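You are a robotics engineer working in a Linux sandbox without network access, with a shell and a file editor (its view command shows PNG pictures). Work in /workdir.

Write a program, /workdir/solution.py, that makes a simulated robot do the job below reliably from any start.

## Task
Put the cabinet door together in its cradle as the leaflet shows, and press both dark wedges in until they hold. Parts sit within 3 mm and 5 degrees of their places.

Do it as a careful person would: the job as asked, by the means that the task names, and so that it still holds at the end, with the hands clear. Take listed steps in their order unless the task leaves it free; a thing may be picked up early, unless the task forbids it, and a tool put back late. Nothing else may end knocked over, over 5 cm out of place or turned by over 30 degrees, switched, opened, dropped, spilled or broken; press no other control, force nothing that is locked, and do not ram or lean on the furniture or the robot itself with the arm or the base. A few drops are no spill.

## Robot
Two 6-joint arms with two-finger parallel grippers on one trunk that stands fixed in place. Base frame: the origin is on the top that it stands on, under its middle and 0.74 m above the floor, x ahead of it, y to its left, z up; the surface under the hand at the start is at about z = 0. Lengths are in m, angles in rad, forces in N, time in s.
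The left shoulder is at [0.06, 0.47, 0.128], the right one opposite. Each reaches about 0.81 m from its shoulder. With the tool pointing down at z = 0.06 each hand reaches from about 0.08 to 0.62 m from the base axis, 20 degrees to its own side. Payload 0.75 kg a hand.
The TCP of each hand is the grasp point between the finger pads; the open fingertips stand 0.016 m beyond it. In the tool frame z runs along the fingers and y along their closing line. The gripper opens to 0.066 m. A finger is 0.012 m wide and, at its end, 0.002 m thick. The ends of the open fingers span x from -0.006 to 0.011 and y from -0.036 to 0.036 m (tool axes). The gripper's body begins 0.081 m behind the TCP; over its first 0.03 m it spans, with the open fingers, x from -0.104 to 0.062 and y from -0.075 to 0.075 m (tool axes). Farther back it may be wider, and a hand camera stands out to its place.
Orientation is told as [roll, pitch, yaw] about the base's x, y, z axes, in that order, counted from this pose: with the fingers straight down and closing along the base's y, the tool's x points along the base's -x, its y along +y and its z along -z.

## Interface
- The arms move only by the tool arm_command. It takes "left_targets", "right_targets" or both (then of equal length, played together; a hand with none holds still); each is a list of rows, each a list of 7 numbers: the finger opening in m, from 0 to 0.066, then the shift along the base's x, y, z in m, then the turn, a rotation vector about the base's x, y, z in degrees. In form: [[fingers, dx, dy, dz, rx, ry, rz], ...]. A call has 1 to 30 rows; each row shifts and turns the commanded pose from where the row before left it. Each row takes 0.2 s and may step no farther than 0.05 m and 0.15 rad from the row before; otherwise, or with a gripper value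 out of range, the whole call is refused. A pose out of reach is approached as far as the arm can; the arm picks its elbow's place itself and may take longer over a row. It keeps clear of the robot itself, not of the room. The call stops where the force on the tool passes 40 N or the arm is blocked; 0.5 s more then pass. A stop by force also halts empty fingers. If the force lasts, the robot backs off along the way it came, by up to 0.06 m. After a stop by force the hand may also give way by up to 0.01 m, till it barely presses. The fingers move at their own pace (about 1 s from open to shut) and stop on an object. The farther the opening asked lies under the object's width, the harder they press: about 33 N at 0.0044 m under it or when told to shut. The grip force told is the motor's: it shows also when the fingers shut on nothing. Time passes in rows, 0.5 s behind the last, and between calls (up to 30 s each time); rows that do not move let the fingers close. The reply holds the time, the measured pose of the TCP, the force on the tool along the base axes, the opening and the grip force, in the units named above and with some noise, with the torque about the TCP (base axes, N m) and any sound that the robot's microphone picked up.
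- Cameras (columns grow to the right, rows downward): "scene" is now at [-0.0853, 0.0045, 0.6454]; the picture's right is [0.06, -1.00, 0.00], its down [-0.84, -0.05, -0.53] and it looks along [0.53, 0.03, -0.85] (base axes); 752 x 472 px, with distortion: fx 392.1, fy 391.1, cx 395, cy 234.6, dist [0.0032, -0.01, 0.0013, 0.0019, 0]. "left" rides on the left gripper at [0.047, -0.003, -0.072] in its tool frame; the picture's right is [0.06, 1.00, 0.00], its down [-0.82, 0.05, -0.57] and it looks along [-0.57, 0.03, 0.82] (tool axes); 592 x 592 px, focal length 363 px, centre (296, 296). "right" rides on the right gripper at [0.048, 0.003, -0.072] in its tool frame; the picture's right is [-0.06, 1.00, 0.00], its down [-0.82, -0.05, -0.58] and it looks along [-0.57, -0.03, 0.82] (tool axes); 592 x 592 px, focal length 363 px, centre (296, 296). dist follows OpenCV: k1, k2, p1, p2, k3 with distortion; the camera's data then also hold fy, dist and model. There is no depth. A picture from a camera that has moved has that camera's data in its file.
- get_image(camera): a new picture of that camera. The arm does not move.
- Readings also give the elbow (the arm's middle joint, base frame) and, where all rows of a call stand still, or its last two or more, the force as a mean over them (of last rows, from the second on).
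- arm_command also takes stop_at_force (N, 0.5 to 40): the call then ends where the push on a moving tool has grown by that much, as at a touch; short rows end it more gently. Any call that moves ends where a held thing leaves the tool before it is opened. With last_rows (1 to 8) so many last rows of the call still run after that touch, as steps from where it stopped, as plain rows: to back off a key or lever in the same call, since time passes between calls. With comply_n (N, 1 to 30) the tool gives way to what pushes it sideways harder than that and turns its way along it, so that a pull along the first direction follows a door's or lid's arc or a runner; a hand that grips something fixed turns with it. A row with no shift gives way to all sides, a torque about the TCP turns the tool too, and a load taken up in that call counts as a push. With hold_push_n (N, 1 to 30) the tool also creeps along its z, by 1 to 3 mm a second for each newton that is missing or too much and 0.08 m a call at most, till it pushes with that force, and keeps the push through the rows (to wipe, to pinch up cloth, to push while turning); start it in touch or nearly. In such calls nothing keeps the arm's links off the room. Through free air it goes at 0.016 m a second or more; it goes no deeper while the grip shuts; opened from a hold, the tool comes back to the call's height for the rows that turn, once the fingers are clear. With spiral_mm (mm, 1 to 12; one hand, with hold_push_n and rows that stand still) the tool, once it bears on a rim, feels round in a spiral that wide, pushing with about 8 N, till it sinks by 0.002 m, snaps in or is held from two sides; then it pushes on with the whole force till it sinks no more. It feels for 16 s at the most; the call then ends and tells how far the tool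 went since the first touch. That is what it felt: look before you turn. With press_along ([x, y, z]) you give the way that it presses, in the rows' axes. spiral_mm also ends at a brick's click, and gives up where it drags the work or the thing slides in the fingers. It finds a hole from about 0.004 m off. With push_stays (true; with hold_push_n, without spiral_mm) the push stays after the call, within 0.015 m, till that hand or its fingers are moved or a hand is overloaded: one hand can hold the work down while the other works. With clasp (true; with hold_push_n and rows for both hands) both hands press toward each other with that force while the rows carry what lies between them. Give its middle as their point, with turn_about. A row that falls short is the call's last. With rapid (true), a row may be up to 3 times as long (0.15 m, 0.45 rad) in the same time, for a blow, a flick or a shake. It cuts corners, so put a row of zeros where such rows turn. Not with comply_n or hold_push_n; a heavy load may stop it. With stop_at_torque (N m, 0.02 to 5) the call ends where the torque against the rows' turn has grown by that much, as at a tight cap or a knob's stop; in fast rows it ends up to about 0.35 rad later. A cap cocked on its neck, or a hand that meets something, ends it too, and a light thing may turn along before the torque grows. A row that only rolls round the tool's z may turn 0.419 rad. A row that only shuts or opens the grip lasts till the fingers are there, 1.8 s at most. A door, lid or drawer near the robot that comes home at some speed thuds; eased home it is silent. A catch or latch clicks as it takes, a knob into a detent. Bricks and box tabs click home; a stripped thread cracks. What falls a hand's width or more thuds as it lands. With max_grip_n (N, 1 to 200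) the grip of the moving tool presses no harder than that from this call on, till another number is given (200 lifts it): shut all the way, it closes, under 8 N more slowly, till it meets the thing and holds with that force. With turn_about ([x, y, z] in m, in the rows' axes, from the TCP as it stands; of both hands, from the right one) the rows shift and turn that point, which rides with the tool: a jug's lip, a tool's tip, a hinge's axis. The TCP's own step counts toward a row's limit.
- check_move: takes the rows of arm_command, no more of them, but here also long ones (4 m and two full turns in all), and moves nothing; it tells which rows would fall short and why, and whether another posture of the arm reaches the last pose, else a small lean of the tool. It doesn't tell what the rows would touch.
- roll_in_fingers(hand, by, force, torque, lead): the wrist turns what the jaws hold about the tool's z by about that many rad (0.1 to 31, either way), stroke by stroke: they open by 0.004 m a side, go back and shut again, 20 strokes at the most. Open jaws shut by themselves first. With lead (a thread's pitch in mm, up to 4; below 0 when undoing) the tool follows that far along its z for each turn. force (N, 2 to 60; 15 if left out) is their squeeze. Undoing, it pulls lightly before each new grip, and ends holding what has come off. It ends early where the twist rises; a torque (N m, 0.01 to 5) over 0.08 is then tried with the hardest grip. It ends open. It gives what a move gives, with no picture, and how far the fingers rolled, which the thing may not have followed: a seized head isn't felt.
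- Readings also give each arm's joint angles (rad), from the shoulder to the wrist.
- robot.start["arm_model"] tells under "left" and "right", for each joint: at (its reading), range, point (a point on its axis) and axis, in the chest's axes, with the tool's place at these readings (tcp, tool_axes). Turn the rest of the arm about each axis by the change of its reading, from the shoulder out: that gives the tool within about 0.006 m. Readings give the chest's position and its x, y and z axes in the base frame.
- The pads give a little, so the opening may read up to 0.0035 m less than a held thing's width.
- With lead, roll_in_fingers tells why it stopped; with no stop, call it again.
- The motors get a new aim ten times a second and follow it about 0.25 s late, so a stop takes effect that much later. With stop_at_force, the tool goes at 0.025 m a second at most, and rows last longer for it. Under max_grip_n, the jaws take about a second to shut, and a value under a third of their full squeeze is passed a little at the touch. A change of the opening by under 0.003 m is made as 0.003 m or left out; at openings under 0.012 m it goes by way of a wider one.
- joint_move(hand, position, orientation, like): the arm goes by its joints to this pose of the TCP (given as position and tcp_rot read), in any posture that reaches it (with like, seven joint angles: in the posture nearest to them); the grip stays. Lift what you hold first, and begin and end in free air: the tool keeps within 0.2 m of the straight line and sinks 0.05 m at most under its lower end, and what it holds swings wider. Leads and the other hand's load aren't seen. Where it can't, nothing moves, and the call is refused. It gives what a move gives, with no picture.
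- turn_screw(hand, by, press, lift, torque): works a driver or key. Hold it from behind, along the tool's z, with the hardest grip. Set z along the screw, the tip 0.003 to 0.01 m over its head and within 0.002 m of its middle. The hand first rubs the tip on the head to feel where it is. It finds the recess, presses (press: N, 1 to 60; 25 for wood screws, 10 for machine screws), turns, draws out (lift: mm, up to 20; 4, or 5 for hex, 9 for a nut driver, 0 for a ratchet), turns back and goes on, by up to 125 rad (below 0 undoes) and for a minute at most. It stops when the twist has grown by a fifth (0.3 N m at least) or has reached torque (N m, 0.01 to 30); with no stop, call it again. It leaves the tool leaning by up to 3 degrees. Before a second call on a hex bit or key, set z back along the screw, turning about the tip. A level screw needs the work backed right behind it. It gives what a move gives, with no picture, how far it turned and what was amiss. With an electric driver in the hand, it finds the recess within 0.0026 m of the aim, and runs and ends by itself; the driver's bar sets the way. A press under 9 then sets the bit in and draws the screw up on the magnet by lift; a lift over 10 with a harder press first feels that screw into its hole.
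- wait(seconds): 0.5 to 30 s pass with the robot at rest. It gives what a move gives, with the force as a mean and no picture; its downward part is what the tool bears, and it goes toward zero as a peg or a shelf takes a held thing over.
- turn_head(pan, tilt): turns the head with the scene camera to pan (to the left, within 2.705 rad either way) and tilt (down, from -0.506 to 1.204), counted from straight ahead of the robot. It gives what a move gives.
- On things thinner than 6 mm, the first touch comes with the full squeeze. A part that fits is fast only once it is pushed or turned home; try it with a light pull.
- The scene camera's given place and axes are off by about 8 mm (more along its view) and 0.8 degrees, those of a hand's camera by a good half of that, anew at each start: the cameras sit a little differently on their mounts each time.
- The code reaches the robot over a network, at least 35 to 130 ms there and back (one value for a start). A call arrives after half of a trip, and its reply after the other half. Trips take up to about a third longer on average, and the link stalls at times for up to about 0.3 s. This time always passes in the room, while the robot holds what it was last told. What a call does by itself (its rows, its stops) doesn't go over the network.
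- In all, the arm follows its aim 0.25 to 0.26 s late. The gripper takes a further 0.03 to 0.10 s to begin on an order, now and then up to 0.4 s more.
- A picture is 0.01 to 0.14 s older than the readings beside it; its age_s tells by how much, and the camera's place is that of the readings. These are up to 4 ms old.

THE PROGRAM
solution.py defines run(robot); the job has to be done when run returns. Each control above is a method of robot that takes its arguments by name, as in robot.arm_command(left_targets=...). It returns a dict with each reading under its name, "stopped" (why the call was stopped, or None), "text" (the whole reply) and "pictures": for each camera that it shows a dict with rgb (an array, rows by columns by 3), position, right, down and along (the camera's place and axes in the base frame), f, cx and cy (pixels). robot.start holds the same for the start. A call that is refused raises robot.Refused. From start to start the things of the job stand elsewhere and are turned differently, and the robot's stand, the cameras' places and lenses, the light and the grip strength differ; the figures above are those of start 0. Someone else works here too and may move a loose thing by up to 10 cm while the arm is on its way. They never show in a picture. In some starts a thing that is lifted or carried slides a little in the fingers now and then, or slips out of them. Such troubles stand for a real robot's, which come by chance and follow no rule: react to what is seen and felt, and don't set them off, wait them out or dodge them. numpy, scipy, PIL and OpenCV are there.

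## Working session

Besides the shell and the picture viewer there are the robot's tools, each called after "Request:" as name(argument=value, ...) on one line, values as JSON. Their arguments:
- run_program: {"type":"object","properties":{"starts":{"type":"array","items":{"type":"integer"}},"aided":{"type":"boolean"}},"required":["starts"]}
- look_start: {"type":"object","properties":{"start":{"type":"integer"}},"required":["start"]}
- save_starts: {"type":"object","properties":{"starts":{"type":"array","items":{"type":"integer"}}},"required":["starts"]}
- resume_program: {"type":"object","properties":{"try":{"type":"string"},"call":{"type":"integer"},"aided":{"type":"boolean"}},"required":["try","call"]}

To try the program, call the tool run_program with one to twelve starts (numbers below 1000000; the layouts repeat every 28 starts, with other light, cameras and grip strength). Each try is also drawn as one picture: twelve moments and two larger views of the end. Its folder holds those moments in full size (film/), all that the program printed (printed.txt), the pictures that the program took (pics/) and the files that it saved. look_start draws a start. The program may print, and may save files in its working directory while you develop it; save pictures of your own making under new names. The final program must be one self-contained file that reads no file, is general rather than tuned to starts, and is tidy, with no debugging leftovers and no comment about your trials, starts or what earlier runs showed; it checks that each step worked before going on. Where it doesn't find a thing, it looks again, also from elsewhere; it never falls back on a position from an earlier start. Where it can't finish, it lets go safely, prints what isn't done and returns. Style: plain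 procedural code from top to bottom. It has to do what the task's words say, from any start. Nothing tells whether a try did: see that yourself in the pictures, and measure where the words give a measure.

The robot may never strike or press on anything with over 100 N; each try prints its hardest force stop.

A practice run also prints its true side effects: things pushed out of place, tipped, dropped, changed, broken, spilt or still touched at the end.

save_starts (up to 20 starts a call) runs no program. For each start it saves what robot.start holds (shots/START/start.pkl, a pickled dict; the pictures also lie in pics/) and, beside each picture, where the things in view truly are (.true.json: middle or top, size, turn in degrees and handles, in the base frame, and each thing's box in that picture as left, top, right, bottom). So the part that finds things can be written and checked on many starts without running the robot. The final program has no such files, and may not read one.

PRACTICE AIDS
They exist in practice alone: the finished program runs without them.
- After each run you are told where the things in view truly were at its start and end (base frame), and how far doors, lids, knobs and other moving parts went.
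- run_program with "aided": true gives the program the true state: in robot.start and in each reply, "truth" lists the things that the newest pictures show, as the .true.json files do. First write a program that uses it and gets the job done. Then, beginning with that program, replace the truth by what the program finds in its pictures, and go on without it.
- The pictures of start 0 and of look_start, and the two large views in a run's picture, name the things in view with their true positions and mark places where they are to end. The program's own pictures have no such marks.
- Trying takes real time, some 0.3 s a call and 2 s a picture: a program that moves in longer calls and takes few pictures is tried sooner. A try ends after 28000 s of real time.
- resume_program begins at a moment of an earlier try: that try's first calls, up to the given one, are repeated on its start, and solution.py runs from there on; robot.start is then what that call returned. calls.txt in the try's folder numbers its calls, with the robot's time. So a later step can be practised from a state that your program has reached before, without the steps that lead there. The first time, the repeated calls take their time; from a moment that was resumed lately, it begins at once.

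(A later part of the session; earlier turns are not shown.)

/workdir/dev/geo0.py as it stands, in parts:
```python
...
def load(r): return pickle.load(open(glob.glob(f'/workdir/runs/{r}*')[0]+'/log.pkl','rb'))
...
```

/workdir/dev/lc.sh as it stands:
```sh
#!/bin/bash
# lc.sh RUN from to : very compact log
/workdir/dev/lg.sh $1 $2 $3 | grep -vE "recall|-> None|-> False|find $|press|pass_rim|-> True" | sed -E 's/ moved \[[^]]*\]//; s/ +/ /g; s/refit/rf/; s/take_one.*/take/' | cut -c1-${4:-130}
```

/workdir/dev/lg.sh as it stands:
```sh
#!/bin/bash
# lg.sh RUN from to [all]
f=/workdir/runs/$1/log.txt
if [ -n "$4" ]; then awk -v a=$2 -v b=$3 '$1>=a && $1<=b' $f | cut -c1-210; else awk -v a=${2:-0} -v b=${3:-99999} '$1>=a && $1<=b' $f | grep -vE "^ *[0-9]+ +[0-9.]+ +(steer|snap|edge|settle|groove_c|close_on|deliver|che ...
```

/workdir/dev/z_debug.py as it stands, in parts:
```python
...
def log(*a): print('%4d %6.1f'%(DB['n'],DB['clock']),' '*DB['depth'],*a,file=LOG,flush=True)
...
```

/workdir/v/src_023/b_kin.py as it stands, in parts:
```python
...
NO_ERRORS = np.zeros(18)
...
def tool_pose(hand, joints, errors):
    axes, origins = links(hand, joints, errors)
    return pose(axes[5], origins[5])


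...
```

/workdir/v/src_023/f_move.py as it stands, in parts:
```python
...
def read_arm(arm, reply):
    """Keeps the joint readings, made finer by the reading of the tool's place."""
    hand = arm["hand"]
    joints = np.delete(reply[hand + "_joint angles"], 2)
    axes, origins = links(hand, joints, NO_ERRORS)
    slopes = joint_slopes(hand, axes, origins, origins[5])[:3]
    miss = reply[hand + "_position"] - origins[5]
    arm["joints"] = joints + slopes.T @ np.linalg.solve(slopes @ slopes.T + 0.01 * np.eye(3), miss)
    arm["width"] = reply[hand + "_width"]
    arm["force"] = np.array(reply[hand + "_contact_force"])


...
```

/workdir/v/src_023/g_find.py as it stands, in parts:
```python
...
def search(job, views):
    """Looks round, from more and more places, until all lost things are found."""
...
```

View /workdir/v/b.png

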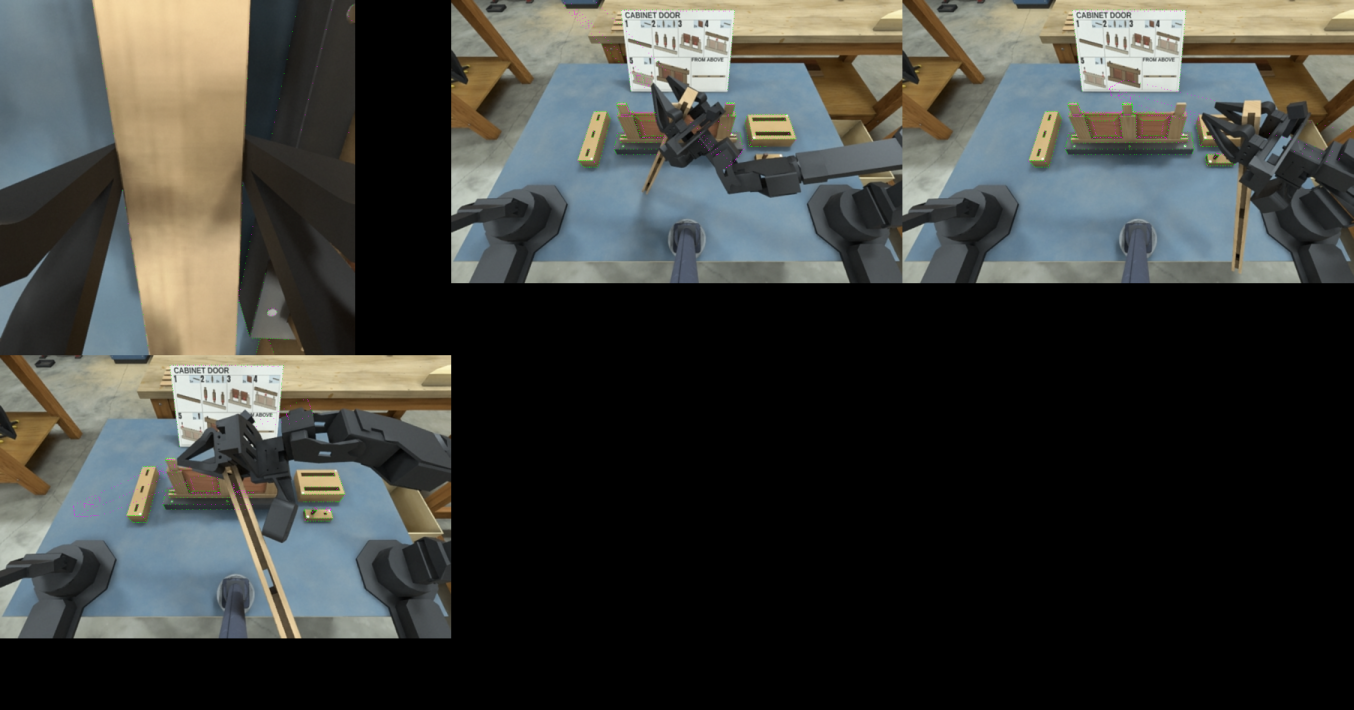

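```bash
cd /workdir; python - <<'EOF'
import pickle,numpy as np
exec(open('/workdir/dev/lib.py').read())
L=pickle.load(open('/workdir/runs/023_start123/log.pkl','rb'))
for n,k,a,r,_ in L['calls']:
    if 663<=n<=692:
        T=tool_pose('right',np.delete(r['right_joint angles'],2),NO_ERRORS)
        print(n,k[:5],r['clock'],r['right_width'],r['right_grip_force'],T[:3,3].round(2),'y',T[:3,1].round(1),'z',T[:3,2].round(1),r['right_contact_force'],r.get('heard'))
EOF
for s in 120 125 114; do echo == $s; n=$(grep "TEST DROP" runs/023_start$s/log.txt | head -1 | awk '{print $1}'); grep PLAN runs/023_start$s/log.txt | cut -c1-100; dev/lc.sh 023_start$s $((n)) $((n+95)) 120 | grep -v "rf " | head -16; done
```

```text
663 arm_c 734.9 0.066 0.0 [ 0.22 -0.04  0.02] y [1.  0.1 0. ] z [-0.   0.2 -1. ] [0.1, 3.0, -0.8] None
664 arm_c 736.5 0.0448 26.7 [ 0.22 -0.04  0.02] y [ 1.   0.1 -0. ] z [-0.   0.2 -1. ] [1.4, 3.5, 0.7] None
665 wait 737.6 0.0448 26.9 [ 0.22 -0.04  0.02] y [ 1.   0.1 -0. ] z [-0.   0.2 -1. ] [1.3, 2.4, -1.1] None
666 arm_c 739.6 0.0448 27.4 [ 0.22 -0.04  0.08] y [ 1.   0.1 -0. ] z [-0.   0.2 -1. ] [0.4, -0.3, -4.7] None
667 wait 740.6 0.0448 27.0 [ 0.22 -0.04  0.08] y [ 1.   0.1 -0. ] z [-0.   0.2 -1. ] [0.1, -0.5, -3.7] None
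670 arm_c 742.9 0.0448 26.6 [ 0.22 -0.04  0.11] y [ 1.   0.1 -0. ] z [-0.   0.2 -1. ] [0.3, 0.4, -4.2] None
671 joint 745.1 0.0448 27.0 [0.18 0.11 0.23] y [ 1.  -0.2  0.1] z [ 0.2  0.9 -0.3] [2.3, 4.0, -1.9] None
672 joint 747.6 0.0362 27.0 [0.18 0.04 0.39] y [ 0.8 -0.6 -0.2] z [0.6 0.6 0.5] [0.4, 2.6, -2.0] None
673 wait 748.7 0.0362 27.2 [0.18 0.04 0.39] y [ 0.8 -0.6 -0.2] z [0.6 0.6 0.5] [1.1, 1.4, -3.1] None
675 joint 753.7 0.0361 27.3 [ 0.16 -0.04  0.42] y [ 0.7 -0.7 -0.3] z [0.8 0.6 0.2] [-0.5, 2.6, -2.1] None
676 joint 755.0 0.0361 27.0 [ 0.11 -0.12  0.4 ] y [ 0.7 -0.7 -0.2] z [ 0.7  0.7 -0.1] [-0.4, 1.5, -1.1] None
677 wait 756.1 0.0361 27.0 [ 0.11 -0.12  0.4 ] y [ 0.7 -0.7 -0.2] z [ 0.7  0.7 -0.1] [-1.0, 1.9, -1.8] None
679 joint 761.0 0.0361 27.3 [ 0.2  -0.05  0.4 ] y [ 0.4 -0.4  0.8] z [0.6 0.8 0.1] [0.6, 0.2, -0.6] None
680 joint 763.1 0.0361 26.4 [ 0.18 -0.02  0.54] y [-0.9  0.2  0.3] z [0.3 0.9 0.4] [-0.3, -1.5, -3.8] None
681 joint 764.5 0.0361 26.4 [ 0.17 -0.02  0.58] y [-0.7  0.4 -0.6] z [0.3 0.9 0.4] [-1.0, -2.5, -4.2] None
682 joint 765.9 0.0361 26.6 [ 0.18 -0.03  0.62] y [ 0.2  0.3 -0.9] z [0.2 0.9 0.4] [0.7, -2.5, -4.4] None
683 joint 767.2 0.0361 27.1 [0.15 0.02 0.44] y [ 0.4 -0.3 -0.9] z [ 0.2  0.9 -0.3] [0.6, 1.0, -1.0] None
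684 joint 768.1 0.0361 26.5 [0.12 0.06 0.41] y [ 0.4 -0.4 -0.8] z [ 0.1  0.9 -0.4] [0.2, -3.0, -4.5] None
685 wait 769.2 0.0361 27.2 [0.12 0.06 0.41] y [ 0.4 -0.4 -0.8] z [ 0.1  0.9 -0.4] [0.0, -2.6, -3.9] None
687 joint 775.5 0.0361 27.2 [ 0.2  -0.02  0.52] y [ 0.3 -0.3 -0.9] z [ 0.3  0.9 -0.2] [1.0, 0.5, -3.1] None
688 joint 776.7 0.0361 27.3 [0.17 0.05 0.53] y [ 0.4 -0.  -0.9] z [0.2 1.  0. ] [3.6, -8.9, 0.3] None
689 joint 777.9 0.0344 27.5 [0.16 0.06 0.54] y [ 0.3  0.1 -0.9] z [0.2 1.  0.1] [4.9, -12.1, 0.6] None
690 joint 786.9 0.0346 26.8 [0.16 0.06 0.54] y [ 0.3  0.1 -0.9] z [0.1 1.  0.1] [4.4, -9.9, 0.5] None
691 joint 797.3 0.0346 26.7 [0.16 0.04 0.53] y [ 0.3  0.1 -0.9] z [0.2 1.  0.2] [3.4, -12.3, 0.4] None
692 joint 806.4 0.0328 27.6 [ 0.18 -0.04  0.64] y [ 0.   0.4 -0.9] z [0.2 0.9 0.4] [-1.3, 0.2, -3.2] None
== 120
   0    0.0  PLAN {np.str_('wedge 1'): 7.886238684244473, np.str_('rail 1'): 7.063453838272723}
85 TEST DROP
86 TEXT heard: thud
86 TROUBLE test drop
100 find rail
100 -> score 1.09 s0.85 w0.64 n374 [61.9 68.86 10.07]
102 take
102 pick rail 1 left cly ap[ 0.7 0. -0.7] pin[-4 0 0] cost 0.6
111 TEXT left hand out of reach, approached as far as the arm can: row 1 (row 1: the arm would meet the robot's body; sh
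112 TEXT left hand out of reach, approached as far as the arm can: row 2 (row 2: the arm would meet the robot's body; sh
114 TROUBLE the fingers did not get hold of the rail
119 take
119 pick rail 3 left cly ap[ 0.9 -0. -0.5] pin[-4 0 0] cost 0.5
134 -> width 0.0446
149 hand_over to right clx ap[ 0. -0.5 0.9] pin[ 0 0 -16]
170 -> width 0.0194
179 put rail 3 right seat [228.69 42.48 117. ] cost 0.0
== 125
   0    0.0  PLAN {np.str_('wedge 1'): 3.6164681937887755, np.str_('panel 2'): 9.022159952211517}
463 TEST DROP
464 TROUBLE test drop
465 TEXT heard: thud
480 find panel
480 -> score 0.96 s0.76 w0.32 n259 [ 84.93 -71.63 26.65]
482 take
482 scoop panel 2 right clx ap[ 0. -1. 0.] pin[ 0 24 -2] cost 0.7 open 0.066
489 feel_down 
498 -> [ 105.11 -134.44 27.79]
499 STOPPED arm_command stopped in row 3 (right hand): the force on the tool passed its limit at 42 N (the readings are 
499 TROUBLE a move was stopped: stopped in row 3 (right hand): the force on the tool passed its limit at 42 N (the readi
506 take
506 scoop panel 2 right clx ap[ 0. -1. 0.] pin[ 0 24 2] cost 0.9 open 0.066
513 feel_down 
522 -> [ 104.85 -134.1 29.12]
523 STOPPED arm_command stopped in row 3 (right hand): the force on the tool passed its limit at 40 N (the readings are 
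== 114
   0    0.0  PLAN {np.str_('wedge 1'): 8.33700963383026, np.str_('rail 2'): 7.807666590289853}
200 TEST DROP
201 TEXT heard: thud
201 TROUBLE test drop
218 find rail
218 -> score 1.03 s0.77 w0.58 n230 [157.73 194.13 9.62]
220 take
220 pick rail 2 left cly ap[ 0.9 -0. -0.5] pin[-4 0 0] cost 0.5
236 -> width 0.0446
250 -> -0.006757021
250 hand_over to right clx ap[-0. -0.9 0.5] pin[ 0 0 -32]
275 -> width 0.0194
284 put rail 2 right seat [321.04 178.73 117. ] cost 0.0
```

```bash
cd /workdir; python - <<'EOF'
import pickle,re,glob
exec(open('/workdir/dev/lib.py').read())
# where natural slips and test drops happened, and where the part was then found
for run in sorted(glob.glob('/workdir/runs/0[12][0-9]_start*')):
    if not os.path.exists(run+'/log.txt') or int(run.split('/')[-1][:3])<15: continue
    T=open(run+'/log.txt').read().split('\n');L=None
    for i,l in enumerate(T):
        m=re.search(r'TROUBLE (?:the (.*) slipped|(test) drop)',l)
        if not m: continue
        L=L or pickle.load(open(run+'/log.pkl','rb'));n=int(l.split()[0])
        pk=[x for x in T[:i] if re.search(r' (pick|scoop|hand_over) ',x)][-1].split()
        gt=[x for x in T[:i] if '-> width' in x][-1].split()[1]
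        c=[c for c in L['calls'] if c[0]<=n][-1];h='left' if 'left' in pk else 'right'
        f=[re.search(r'\[(.*)\]',x)[1].split() for x in T[i:i+80] if re.search(r'score .* s0.[6-9]',x)][:1]
        print(run.split('/')[-1].replace('start',''),'T' if m[2] else 'NAT',*pk[2:5],'dt %.0f'%(float(l.split()[1])-float(gt)),np.round(c[3][h+'_position'],2),[round(float(x)) for x in f[0]] if f else '')
EOF
```

```text
015_29 NAT pick wedge 1 dt 4 [ 0.26 -0.19  0.24] 
016_34 T pick panel 1 dt 12 [ 0.41 -0.25  0.2 ] [508, -344, 7]
017_34 T pick wedge 1 dt 11 [ 0.3  -0.23  0.18] [348, -224, 3]
017_34 T pick wedge 2 dt 10 [ 0.13 -0.31  0.19] [114, -343, 3]
018_34 T pick upper stile dt 10 [ 0.15 -0.01  0.14] [186, -21, 9]
019_10 NAT pick upper stile dt 2 [0.09 0.12 0.09] [81, 115, 22]
019_10 NAT pick upper stile dt 7 [0.11 0.09 0.4 ] [42, 90, 9]
019_10 NAT pick upper stile dt 11 [0.11 0.11 0.33] [51, 101, 9]
020_71 NAT pick upper stile dt 6 [0.24 0.03 0.27] [237, 11, 22]
022_111 NAT pick wedge 1 dt 4 [ 0.22 -0.21  0.26] [172, -245, 3]
022_87 NAT pick rail 3 dt 2 [0.44 0.06 0.09] [431, 56, 9]
022_99 NAT pick wedge 2 dt 6 [ 0.3  -0.21  0.26] [271, -227, 3]
023_113 T pick rail 1 dt 9 [ 0.26 -0.02  0.35] 
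023_114 T pick rail 2 dt 10 [0.18 0.04 0.4 ] [158, 194, 10]
023_114 T pick wedge 1 dt 7 [ 0.31 -0.26  0.21] [290, -301, 3]
023_117 T pick rail 3 dt 6 [0.54 0.24 0.14] [551, 247, 8]
023_117 T pick wedge 2 dt 6 [ 0.29 -0.28  0.14] [300, -260, 4]
023_118 T pick panel 1 dt 8 [ 0.28 -0.37  0.24] [252, -260, 53]
023_118 T pick wedge 2 dt 7 [ 0.22 -0.25  0.25] [255, -310, 4]
023_119 T pick wedge 1 dt 6 [ 0.16 -0.29  0.12] [182, -312, 4]
023_119 T pick wedge 2 dt 7 [ 0.15 -0.35  0.11] [172, -381, 3]
023_120 T pick rail 1 dt 8 [0.09 0.08 0.28] [62, 69, 10]
023_120 T pick wedge 1 dt 7 [ 0.14 -0.16  0.24] [155, -130, 3]
023_121 T pick panel 1 dt 8 [ 0.35 -0.24  0.24] [188, -268, 33]
023_121 T pick upper stile dt 9 [0.26 0.07 0.44] 
023_123 T pick rail 1 dt 9 [ 0.15 -0.11  0.42] [164, -282, 10]
023_123 T pick upper stile dt 6 [ 0.21 -0.01  0.14] [207, 1, 10]
023_124 T pick wedge 1 dt 8 [ 0.35 -0.28  0.28] [327, -369, 60]
023_124 T pick wedge 2 dt 18 [ 0.31 -0.18  0.28] 
023_125 T hand_over to left dt 12 [ 0.26 -0.05  0.47] [85, -72, 27]
023_125 T pick wedge 1 dt 7 [ 0.31 -0.23  0.3 ] [266, -235, 4]
023_126 T pick rail 1 dt 13 [ 0.16 -0.03  0.36] [44, -88, 10]
023_126 T pick wedge 2 dt 5 [ 0.25 -0.4   0.09] [232, -403, 27]
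023_128 T hand_over to left dt 7 [0.24 0.47 0.38] [528, -325, 7]
023_128 T pick upper stile dt 7 [ 0.2  -0.02  0.29] [198, -68, 21]
```

```bash
cd /workdir && wc -l src/*.py && cat dev/build.sh
```

```text
    82 src/a_base.py
   107 src/b_kin.py
   165 src/c_shapes.py
   390 src/d_see.py
   185 src/e_plan.py
   378 src/f_move.py
   222 src/g_find.py
   505 src/h_carry.py
   392 src/i_job.py
  2426 total
#!/bin/bash
# build.sh            -> clean solution.py ; build.sh dbg [extra python line] -> with debug layer
cd /workdir
cat src/[a-z]_*.py > solution.py
if [ "$1" = dbg ]; then echo "" >> solution.py; echo "RESUME=None;RANDOM=0;WRONG={};TROUBLES=8;DROP={};STOP_AFTER=None;$2" >> solution.py; cat dev/z_debug.py >> solution.py; fi
python -c "import ast;ast.parse(open('solution.py').read())" && wc -l solution.py
```

```bash
cd /workdir && cat src/a_base.py src/b_kin.py src/c_shapes.py
```

```text
"""Puts the cabinet door together in its cradle and presses the two wedges in.

The cradle and the racks are found first. Every later picture is fitted to
their edges, which calibrates both arms as the work goes on. Each part is then
found, picked up, measured in the hand, handed over where that gives a better
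hold, steered into its place and checked there.

Poses are 4 x 4 matrices in the base frame. A part's own axes are x through
its thickness, y along the door and z upward, as it sits in the finished door.
"""
import itertools

import cv2
import numpy as np
from scipy.spatial import ConvexHull
from scipy.spatial.transform import Rotation

HANDS = ("left", "right")
OTHER = {"left": "right", "right": "left"}
OPEN = 0.066


# ---------------------------------------------------------------- poses

def rotation(vector):
    return cv2.Rodrigues(np.asarray(vector, float))[0]


def pose(axes=np.eye(3), place=(0, 0, 0)):
    result = np.eye(4)
    result[:3, :3] = axes
    result[:3, 3] = place
    return result


def shift(x=0.0, y=0.0, z=0.0):
    return pose(place=(x, y, z))


def turn(x=0.0, y=0.0, z=0.0):
    return pose(rotation((x, y, z)))


def inverse(frame):
    return pose(frame[:3, :3].T, -frame[:3, :3].T @ frame[:3, 3])


def apply(frame, points):
    return np.asarray(points) @ frame[:3, :3].T + frame[:3, 3]


def nudged(frame, change):
    """The frame shifted by change[:3] and turned about its origin by change[3:]."""
    return pose(rotation(change[3:]) @ frame[:3, :3], frame[:3, 3] + change[:3])


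def difference(goal, frame):
    """The change that nudges frame onto goal."""
    spin = Rotation.from_matrix(goal[:3, :3] @ frame[:3, :3].T).as_rotvec()
    return np.r_[goal[:3, 3] - frame[:3, 3], spin]


def length(vector):
    return float(np.linalg.norm(vector))


def unit(vector):
    return np.asarray(vector, float) / length(vector)


def spread_of(place, angle):
    """Covariance of a pose that is known to so many metres and radians."""
    return np.diag(np.r_[np.ones(3) * place, np.ones(3) * angle] ** 2)


def carried_to(origin, point):
    """Maps a small change of a body, told at origin, to the same change told at point."""
    result = np.eye(6)
    result[:3, 3:] = np.cross(np.eye(3), point - origin).T
    return result


# ---------------------------------------------------------------- arms

SIDE = {"left": -1.0, "right": 1.0}
SHOULDER = {"left": np.array([0.06, 0.47, 0.128]), "right": np.array([0.06, -0.47, 0.128])}
UPPER_ARM = np.array([0.06, 0.0, 0.3])
FOREARM, WRIST = 0.3, 0.1997
JOINT_AXIS = (2, 1, 1, 2, 1, 2)
LOWEST = np.array([-2.95, -1.7, 0.42, -2.95, -1.75, -2.95])
HIGHEST = np.array([2.95, 1.15, 3.0, 2.95, 2.12, 2.95])
TOOL_DOWN = np.diag([-1.0, 1.0, -1.0])

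# An arm's errors: its base (shift, turn), its six joint zeros, its camera's mount (shift, turn).
ERROR_SPREAD = np.r_[[0.010] * 3, [0.015] * 3, 0.01, 0.012, 0.012, 0.045, 0.035, 0.045,
                     [0.005] * 3, [0.008] * 3]
NO_ERRORS = np.zeros(18)


def about(axis, angles):
    """Rotations about one of the three axes, for an array of angles."""
    result = np.zeros(np.shape(angles) + (3, 3))
    i, j = (axis + 1) % 3, (axis + 2) % 3
    result[..., axis, axis] = 1
    result[..., i, i] = result[..., j, j] = np.cos(angles)
    result[..., j, i] = np.sin(angles)
    result[..., i, j] = -np.sin(angles)
    return result


def links(hand, joints, errors):
    """Axes and origins of the six links; the last one has its origin at the TCP."""
    joints = np.asarray(joints) + errors[6:12]
    axes = rotation(errors[3:6])
    origin = SHOULDER[hand] + errors[:3] + np.zeros(joints.shape[:-1] + (3,))
    all_axes, origins = [], []
    for k, axis in enumerate(JOINT_AXIS):
        if k == 2:
            origin = origin + axes @ UPPER_ARM
        if k in (3, 5):
            origin = origin + axes[..., 2] * (FOREARM if k == 3 else WRIST)
        axes = axes @ about(axis, joints[..., k] * (SIDE[hand] if axis == 2 else 1))
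        all_axes.append(axes)
        origins.append(origin)
    return all_axes, origins


def tool_pose(hand, joints, errors):
    axes, origins = links(hand, joints, errors)
    return pose(axes[5], origins[5])


def postures(hand, tools, errors):
    """Joint readings for an array of tool poses, with the wrist either way round; NaN if none."""
    base = rotation(errors[3:6])
    wrist = (tools[..., :3, 3] - WRIST * tools[..., :3, 2] - SHOULDER[hand] - errors[:3]) @ base
    upper, lean = length(UPPER_ARM), np.arctan2(UPPER_ARM[0], UPPER_ARM[2])
    reach = np.linalg.norm(wrist, axis=-1)
    reach = np.where((reach < upper + FOREARM - 0.004) & (reach > 0.1), reach, np.nan)
    waist = np.arctan2(wrist[..., 1], wrist[..., 0])
    rise = (np.arctan2(np.hypot(wrist[..., 0], wrist[..., 1]), wrist[..., 2])
            - np.arccos((upper ** 2 + reach ** 2 - FOREARM ** 2) / (2 * upper * reach)))
    bend = np.arccos((reach ** 2 - upper ** 2 - FOREARM ** 2) / (2 * upper * FOREARM))
    rest = np.swapaxes(base @ about(2, waist) @ about(1, rise + bend), -1, -2) @ tools[..., :3, :3]
    result = []
    for way in (1, -1):
        joints = np.stack([
            SIDE[hand] * waist, rise - lean, bend + lean,
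            SIDE[hand] * np.arctan2(way * rest[..., 1, 2], way * rest[..., 0, 2]),
            way * np.arccos(np.clip(rest[..., 2, 2], -1, 1)),
            SIDE[hand] * np.arctan2(way * rest[..., 2, 1], -way * rest[..., 2, 0])], -1) - errors[6:12]
        joints[~((joints > LOWEST) & (joints < HIGHEST)).all(-1)] = np.nan
        result.append(joints)
    return np.array(result)


def joint_slopes(hand, axes, origins, point):
    """How a frame at this point of the hand shifts and turns with each joint."""
    lines = np.array([axes[k][:, axis] * (SIDE[hand] if axis == 2 else 1) for k, axis in enumerate(JOINT_AXIS)])
    return np.c_[np.cross(lines, point - np.array(origins)), lines].T


def camera_model(arm, joints):
    """The hand camera's pose at these readings, and how it changes with the arm's errors."""
    hand, errors = arm["hand"], arm["errors"]
    axes, origins = links(hand, joints, errors)
    camera = pose(axes[5], origins[5]) @ nudged(arm["mount"], errors[12:])
    slope = np.zeros((6, 18))
    slope[:, :6] = carried_to(origins[0], camera[:3, 3])
    slope[:, 6:12] = joint_slopes(hand, axes, origins, camera[:3, 3])
    slope[:3, 12:15] = slope[3:, 15:] = axes[5]
    return camera, slope


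def calibrate(arm):
    """Fits the arm's errors to all the camera poses that its pictures have given."""
    for round_ in range(5):
        weight = np.diag(ERROR_SPREAD ** -2.0)
        pull = -weight @ arm["errors"]
        for joints, seen, trust in arm["sightings"]:
            camera, slope = camera_model(arm, joints)
            miss = difference(seen, camera)
            trust = trust / (1 + (miss @ trust @ miss / 60 if round_ > 1 else 0))
            weight += slope.T @ trust @ slope
            pull += slope.T @ trust @ miss
        arm["doubt"] = np.linalg.inv(weight)
        arm["errors"] = arm["errors"] + arm["doubt"] @ pull


# ---------------------------------------------------------------- shapes

UNKNOWN, TABLE, GREY, WOOD, RED, BROWN, WHITE, PAPER, ROBOT = range(9)
TABLE_AREA = np.array([[-0.12, -0.57], [0.74, 0.59]])

PITCH = 0.15            # from one mortise to the next
STILE_TOP = 0.057       # of the lower stile
RAIL_BODY, RAIL_END = 0.06, 0.104
RAIL_HEIGHT = STILE_TOP + RAIL_BODY
PANEL_HEIGHT = 0.116
UPPER_HEIGHT = RAIL_HEIGHT + RAIL_BODY + 0.0225
DOOR_TOP = UPPER_HEIGHT + 0.0225
WEDGE_END = 0.024
RAILS = ("rail", "end rail", "middle rail")


def on_table(points, margin=0.0):
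    return ((points[:, :2] > TABLE_AREA[0] + margin) & (points[:, :2] < TABLE_AREA[1] - margin)).all(1)


def box(x0, x1, y0, y1, z0, z1):
    """Corners of a box given in millimetres."""
    return np.unique([[x, y, z] for x in (x0, x1) for y in (y0, y1) for z in (z0, z1)], axis=0) / 1000


def block(x, y, z0, z1):
    return box(-x, x, -y, y, z0, z1)


def slotted(x, y, z0, z1, slot, ends, floor=None):
    """A bar along y with slots through it, between pairs of ends, and perhaps a groove."""
    ends = [-y, *ends, y]
    return ([box(-x, -slot, -y, y, z0, z1), box(slot, x, -y, y, z0, z1)]
            + [box(-slot, slot, a, b, *(floor or (z0, z1))) for a, b in zip(ends[::2], ends[1::2])])


def drum(radius, z0, z1, x=0.0):
    angles = (np.arange(8) + 0.5) * np.pi / 4
    return np.array([[x + radius * np.cos(a), radius * np.sin(a), z]
                     for a in angles for z in (z0, z1)]) / 1000


def solid_of(solids, material, dots=()):
    """What the ray caster needs of a union of convex solids."""
    planes = [np.unique(np.round(ConvexHull(solid).equations, 6) + 0.0, axis=0) for solid in solids]
    most = max(map(len, planes))
    corners = np.vstack(solids)
    return {"solids": solids, "material": material, "dots": np.reshape(dots, (-1, 3)) / 1000,
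            "planes": np.array([np.vstack([p] + [p[:1]] * (most - len(p))) for p in planes]),
            "low": corners.min(0), "high": corners.max(0),
            "boxes": np.array([[solid.min(0), solid.max(0)] for solid in solids])}


def within(shape, points, margin=0.0):
    planes = shape["planes"]
    return ((np.einsum("sfk,pk->psf", planes[..., :3], points) + planes[..., 3]).max(2) < margin).any(1)


def shape_of(solids, material, dots=()):
    """A solid with points along its edges, for fitting, and over its skin, for finding."""
    shape = solid_of(solids, material, dots)
    points, ways = [], []
    for solid, planes in zip(solids, shape["planes"]):
        planes = np.unique(planes, axis=0)
        on = np.abs(solid @ planes[:, :3].T + planes[:, 3]) < 3e-6
        for i, j in zip(*np.triu_indices(len(solid), 1)):
            span = length(solid[i] - solid[j])
            if (on[i] & on[j]).sum() >= 2 and span > 0.003:
                count = max(2, round(min(span, np.sqrt(span * 0.03)) / 0.002))
                steps = 0.0008 + (span - 0.0016) * (np.arange(count) + 0.5) / count
                way = (solid[i] - solid[j]) / span
                points.append(solid[j] + steps[:, None] * way)
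                ways.append(np.tile(way, (count, 1)))
    points, ways = np.vstack(points), np.vstack(ways)
    across = np.cross(ways, [0.53, 0.31, 0.79])
    across /= np.linalg.norm(across, axis=1)[:, None]
    buried = sum(within(shape, points + 1e-4 * (np.cos(a) * across + np.sin(a) * np.cross(ways, across)))
                 for a in (np.arange(48) + 0.37) * np.pi / 24)
    true_edge = (np.abs(buried - 24) > 1.5) & (buried < 47)
    ring = np.array([[np.cos(a), np.sin(a), 0] for a in np.arange(10) * np.pi / 5])
    shape["points"] = np.vstack([points[true_edge]] + [dot + 0.0038 * ring for dot in shape["dots"]])
    shape["ways"] = np.vstack([ways[true_edge]] + [np.cross([0, 0, 1], ring)] * len(shape["dots"]))
    rim = 0.004 + 0.1 * np.median(shape["high"] - shape["low"])
    cloud = np.random.default_rng(0).uniform(shape["low"] - rim, shape["high"] + rim, (12000, 3))
    shape["skin"] = cloud[within(shape, cloud) & ~within(shape, cloud, -0.004)][:120]
    shape["halo"] = cloud[within(shape, cloud, rim) & ~within(shape, cloud, 0.003)][:120]
    return shape


def rail_solids(core):
    """A rail whose wood between the two lips spans core; the rest is groove."""
    tenons = [np.vstack([block(3.75, 13.5, 60 * end, 101.2 * end), block(1.85, 11.6, 104 * end, 104 * end)])
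              for end in (-1, 1)]
    lips = [box(4 * face, 10 * face, -22.5, 22.5, -60, 60) for face in (-1, 1)]
    return lips + [box(-4, 4, *core, -60, 60)] + tenons


def make_shapes():
    mortises = [middle + side for middle in (-150, 0, 150) for side in (-13.75, 13.75)]
    cradle = [box(-36, -10, -220, 220, 0, 36), box(10, 36, -220, 220, 0, 36), block(10, 200, 0, 12),
              box(-10, 10, 200, 220, 0, 36), box(-10, 10, -220, -200, 0, 36)]
    rail_rack = slotted(25, 105, 0, 46.4, 4.1, [m + s for m in (-75, 0, 75) for s in (-14, 14)])
    panel_rack = slotted(75, 55, 0, 49, 61, [-40.3, -23.7, 23.7, 40.3])
    panel = [np.vstack([block(3.4, 56.5, -64, 64), block(0.6, 60.5, -68, 68)]),
             np.vstack([block(3.4, 49.2, -56.7, 56.7), block(8, 32.5, -40, 40)])]
    leaflet = np.vstack([block(96, 210, 0, 0), box(60, 66, -210, 210, 265, 265)])
    return {
        "cradle": shape_of(cradle, GREY, [(x, y, 36) for x in (-24, 24) for y in (-190, 0, 190)]),
        "lower stile": shape_of(slotted(10, 200, 12, 57, 4, mortises, (12, 48)), WOOD),
        "rail rack": shape_of([solid[:, [1, 0, 2]] for solid in rail_rack], WOOD),
        "panel rack": shape_of([solid[:, [1, 0, 2]] for solid in panel_rack], WOOD),
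        "wedge block": shape_of([block(17, 45, 0, 21)], WOOD),
        "leaflet": shape_of([leaflet], PAPER),
        "racks": shape_of([block(10, 200, 36, 57), box(-85, 125, 275, 325, 0, 46),
                           box(-5, 105, -405, -255, 0, 49), box(-82, -48, -355, -265, 0, 21)], WOOD),
        "rail": shape_of(rail_solids((-22.5, 22.5)), WOOD),
        "end rail": shape_of(rail_solids((-22.5, 13.5)), WOOD),
        "middle rail": shape_of(rail_solids((-13.5, 13.5)), WOOD),
        "panel": shape_of(panel, RED),
        "upper stile": shape_of(slotted(10, 200, -22.5, 22.5, 4, [-174.3, *mortises[1:5], 174.3],
                                        (-13.5, 22.5)), WOOD),
        "wedge": shape_of([np.vstack([block(3.7, 6, 24, 24), block(3.7, 3, -24, -24)])], BROWN),
        "finger": solid_of([np.vstack([box(2, 8, -0.5, 3, 17, 17), box(-26, 28, 4, 25, -46, -53),
                                       box(-21, 22, 4, 26, -76, -76)])], ROBOT),
        "gripper": solid_of([box(-22, 23, -76, 76, -101, -74), box(-39, 23, -20, 20, -136, -74),
                             box(39, 63, -11, 11, -93, -72), box(-130, -39, -24, 28, -140, -92)], ROBOT),
        "wrist": solid_of([block(26, 28, -25, 66)], ROBOT),
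        "forearm": solid_of([block(30, 45, -35, 90), block(20, 22, 90, 190), block(27, 35, 190, 320)], ROBOT),
        "upper arm": solid_of([block(32, 55, -35, 70), block(20, 22, 70, 310),
                               box(-20, 90, -45, 45, 268, 332)], ROBOT),
        "arm base": solid_of([drum(112, 0, 12), drum(62, 0, 150), box(-230, 0, -60, 60, 0, 70)], ROBOT),
        "pole": solid_of([drum(50, 0, 45), block(35, 30, 45, 130),
                          np.vstack([block(22, 20, 130, 130), box(-170, -120, -20, 20, 420, 420)])], ROBOT),
        "head": solid_of([box(-200, -40, -80, 80, 440, 720)], ROBOT),
    }


SHAPES = make_shapes()

# The jig: where its racks are first looked for beside the cradle, and where they hold the panels and wedges.
CRADLE = {"cradle": (0, 0), "lower stile": (0, 0)}
RACKS = {"rail rack": (0.02, 0.30), "panel rack": (0.05, -0.33), "wedge block": (-0.065, -0.31)}
JIG = {**CRADLE, **RACKS}
STOCK = {"panel 1": ("panel rack", (-0.031, 0, 0.074)), "panel 2": ("panel rack", (0.033, 0, 0.074)),
         "wedge 1": ("wedge block", (0, 0.022, 0.028)), "wedge 2": ("wedge block", (0, -0.022, 0.028))}
POLE = [(SHAPES["pole"], pose())]


def base_of(arm):
    return SHAPES["arm base"], shift(*SHOULDER[arm["hand"]][:2] + arm["errors"][:2])


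def hand_bodies(tool, opening):
    finger = shift(y=opening / 2)
    return [(SHAPES["finger"], tool @ finger), (SHAPES["finger"], tool @ np.diag([1, -1, 1, 1]) @ finger),
            (SHAPES["gripper"], tool)]


def arm_bodies(arm, joints=None):
    """The arm, as it stands now or in the given posture, as shapes with their poses."""
    axes, origins = links(arm["hand"], arm["joints"] if joints is None else joints, arm["errors"])
    limbs = [(SHAPES[name], pose(axes[k], origins[k])) for name, k in (("wrist", 4), ("forearm", 2), ("upper arm", 1))]
    return hand_bodies(pose(axes[5], origins[5]), arm["width"]) + limbs + [base_of(arm)]
```

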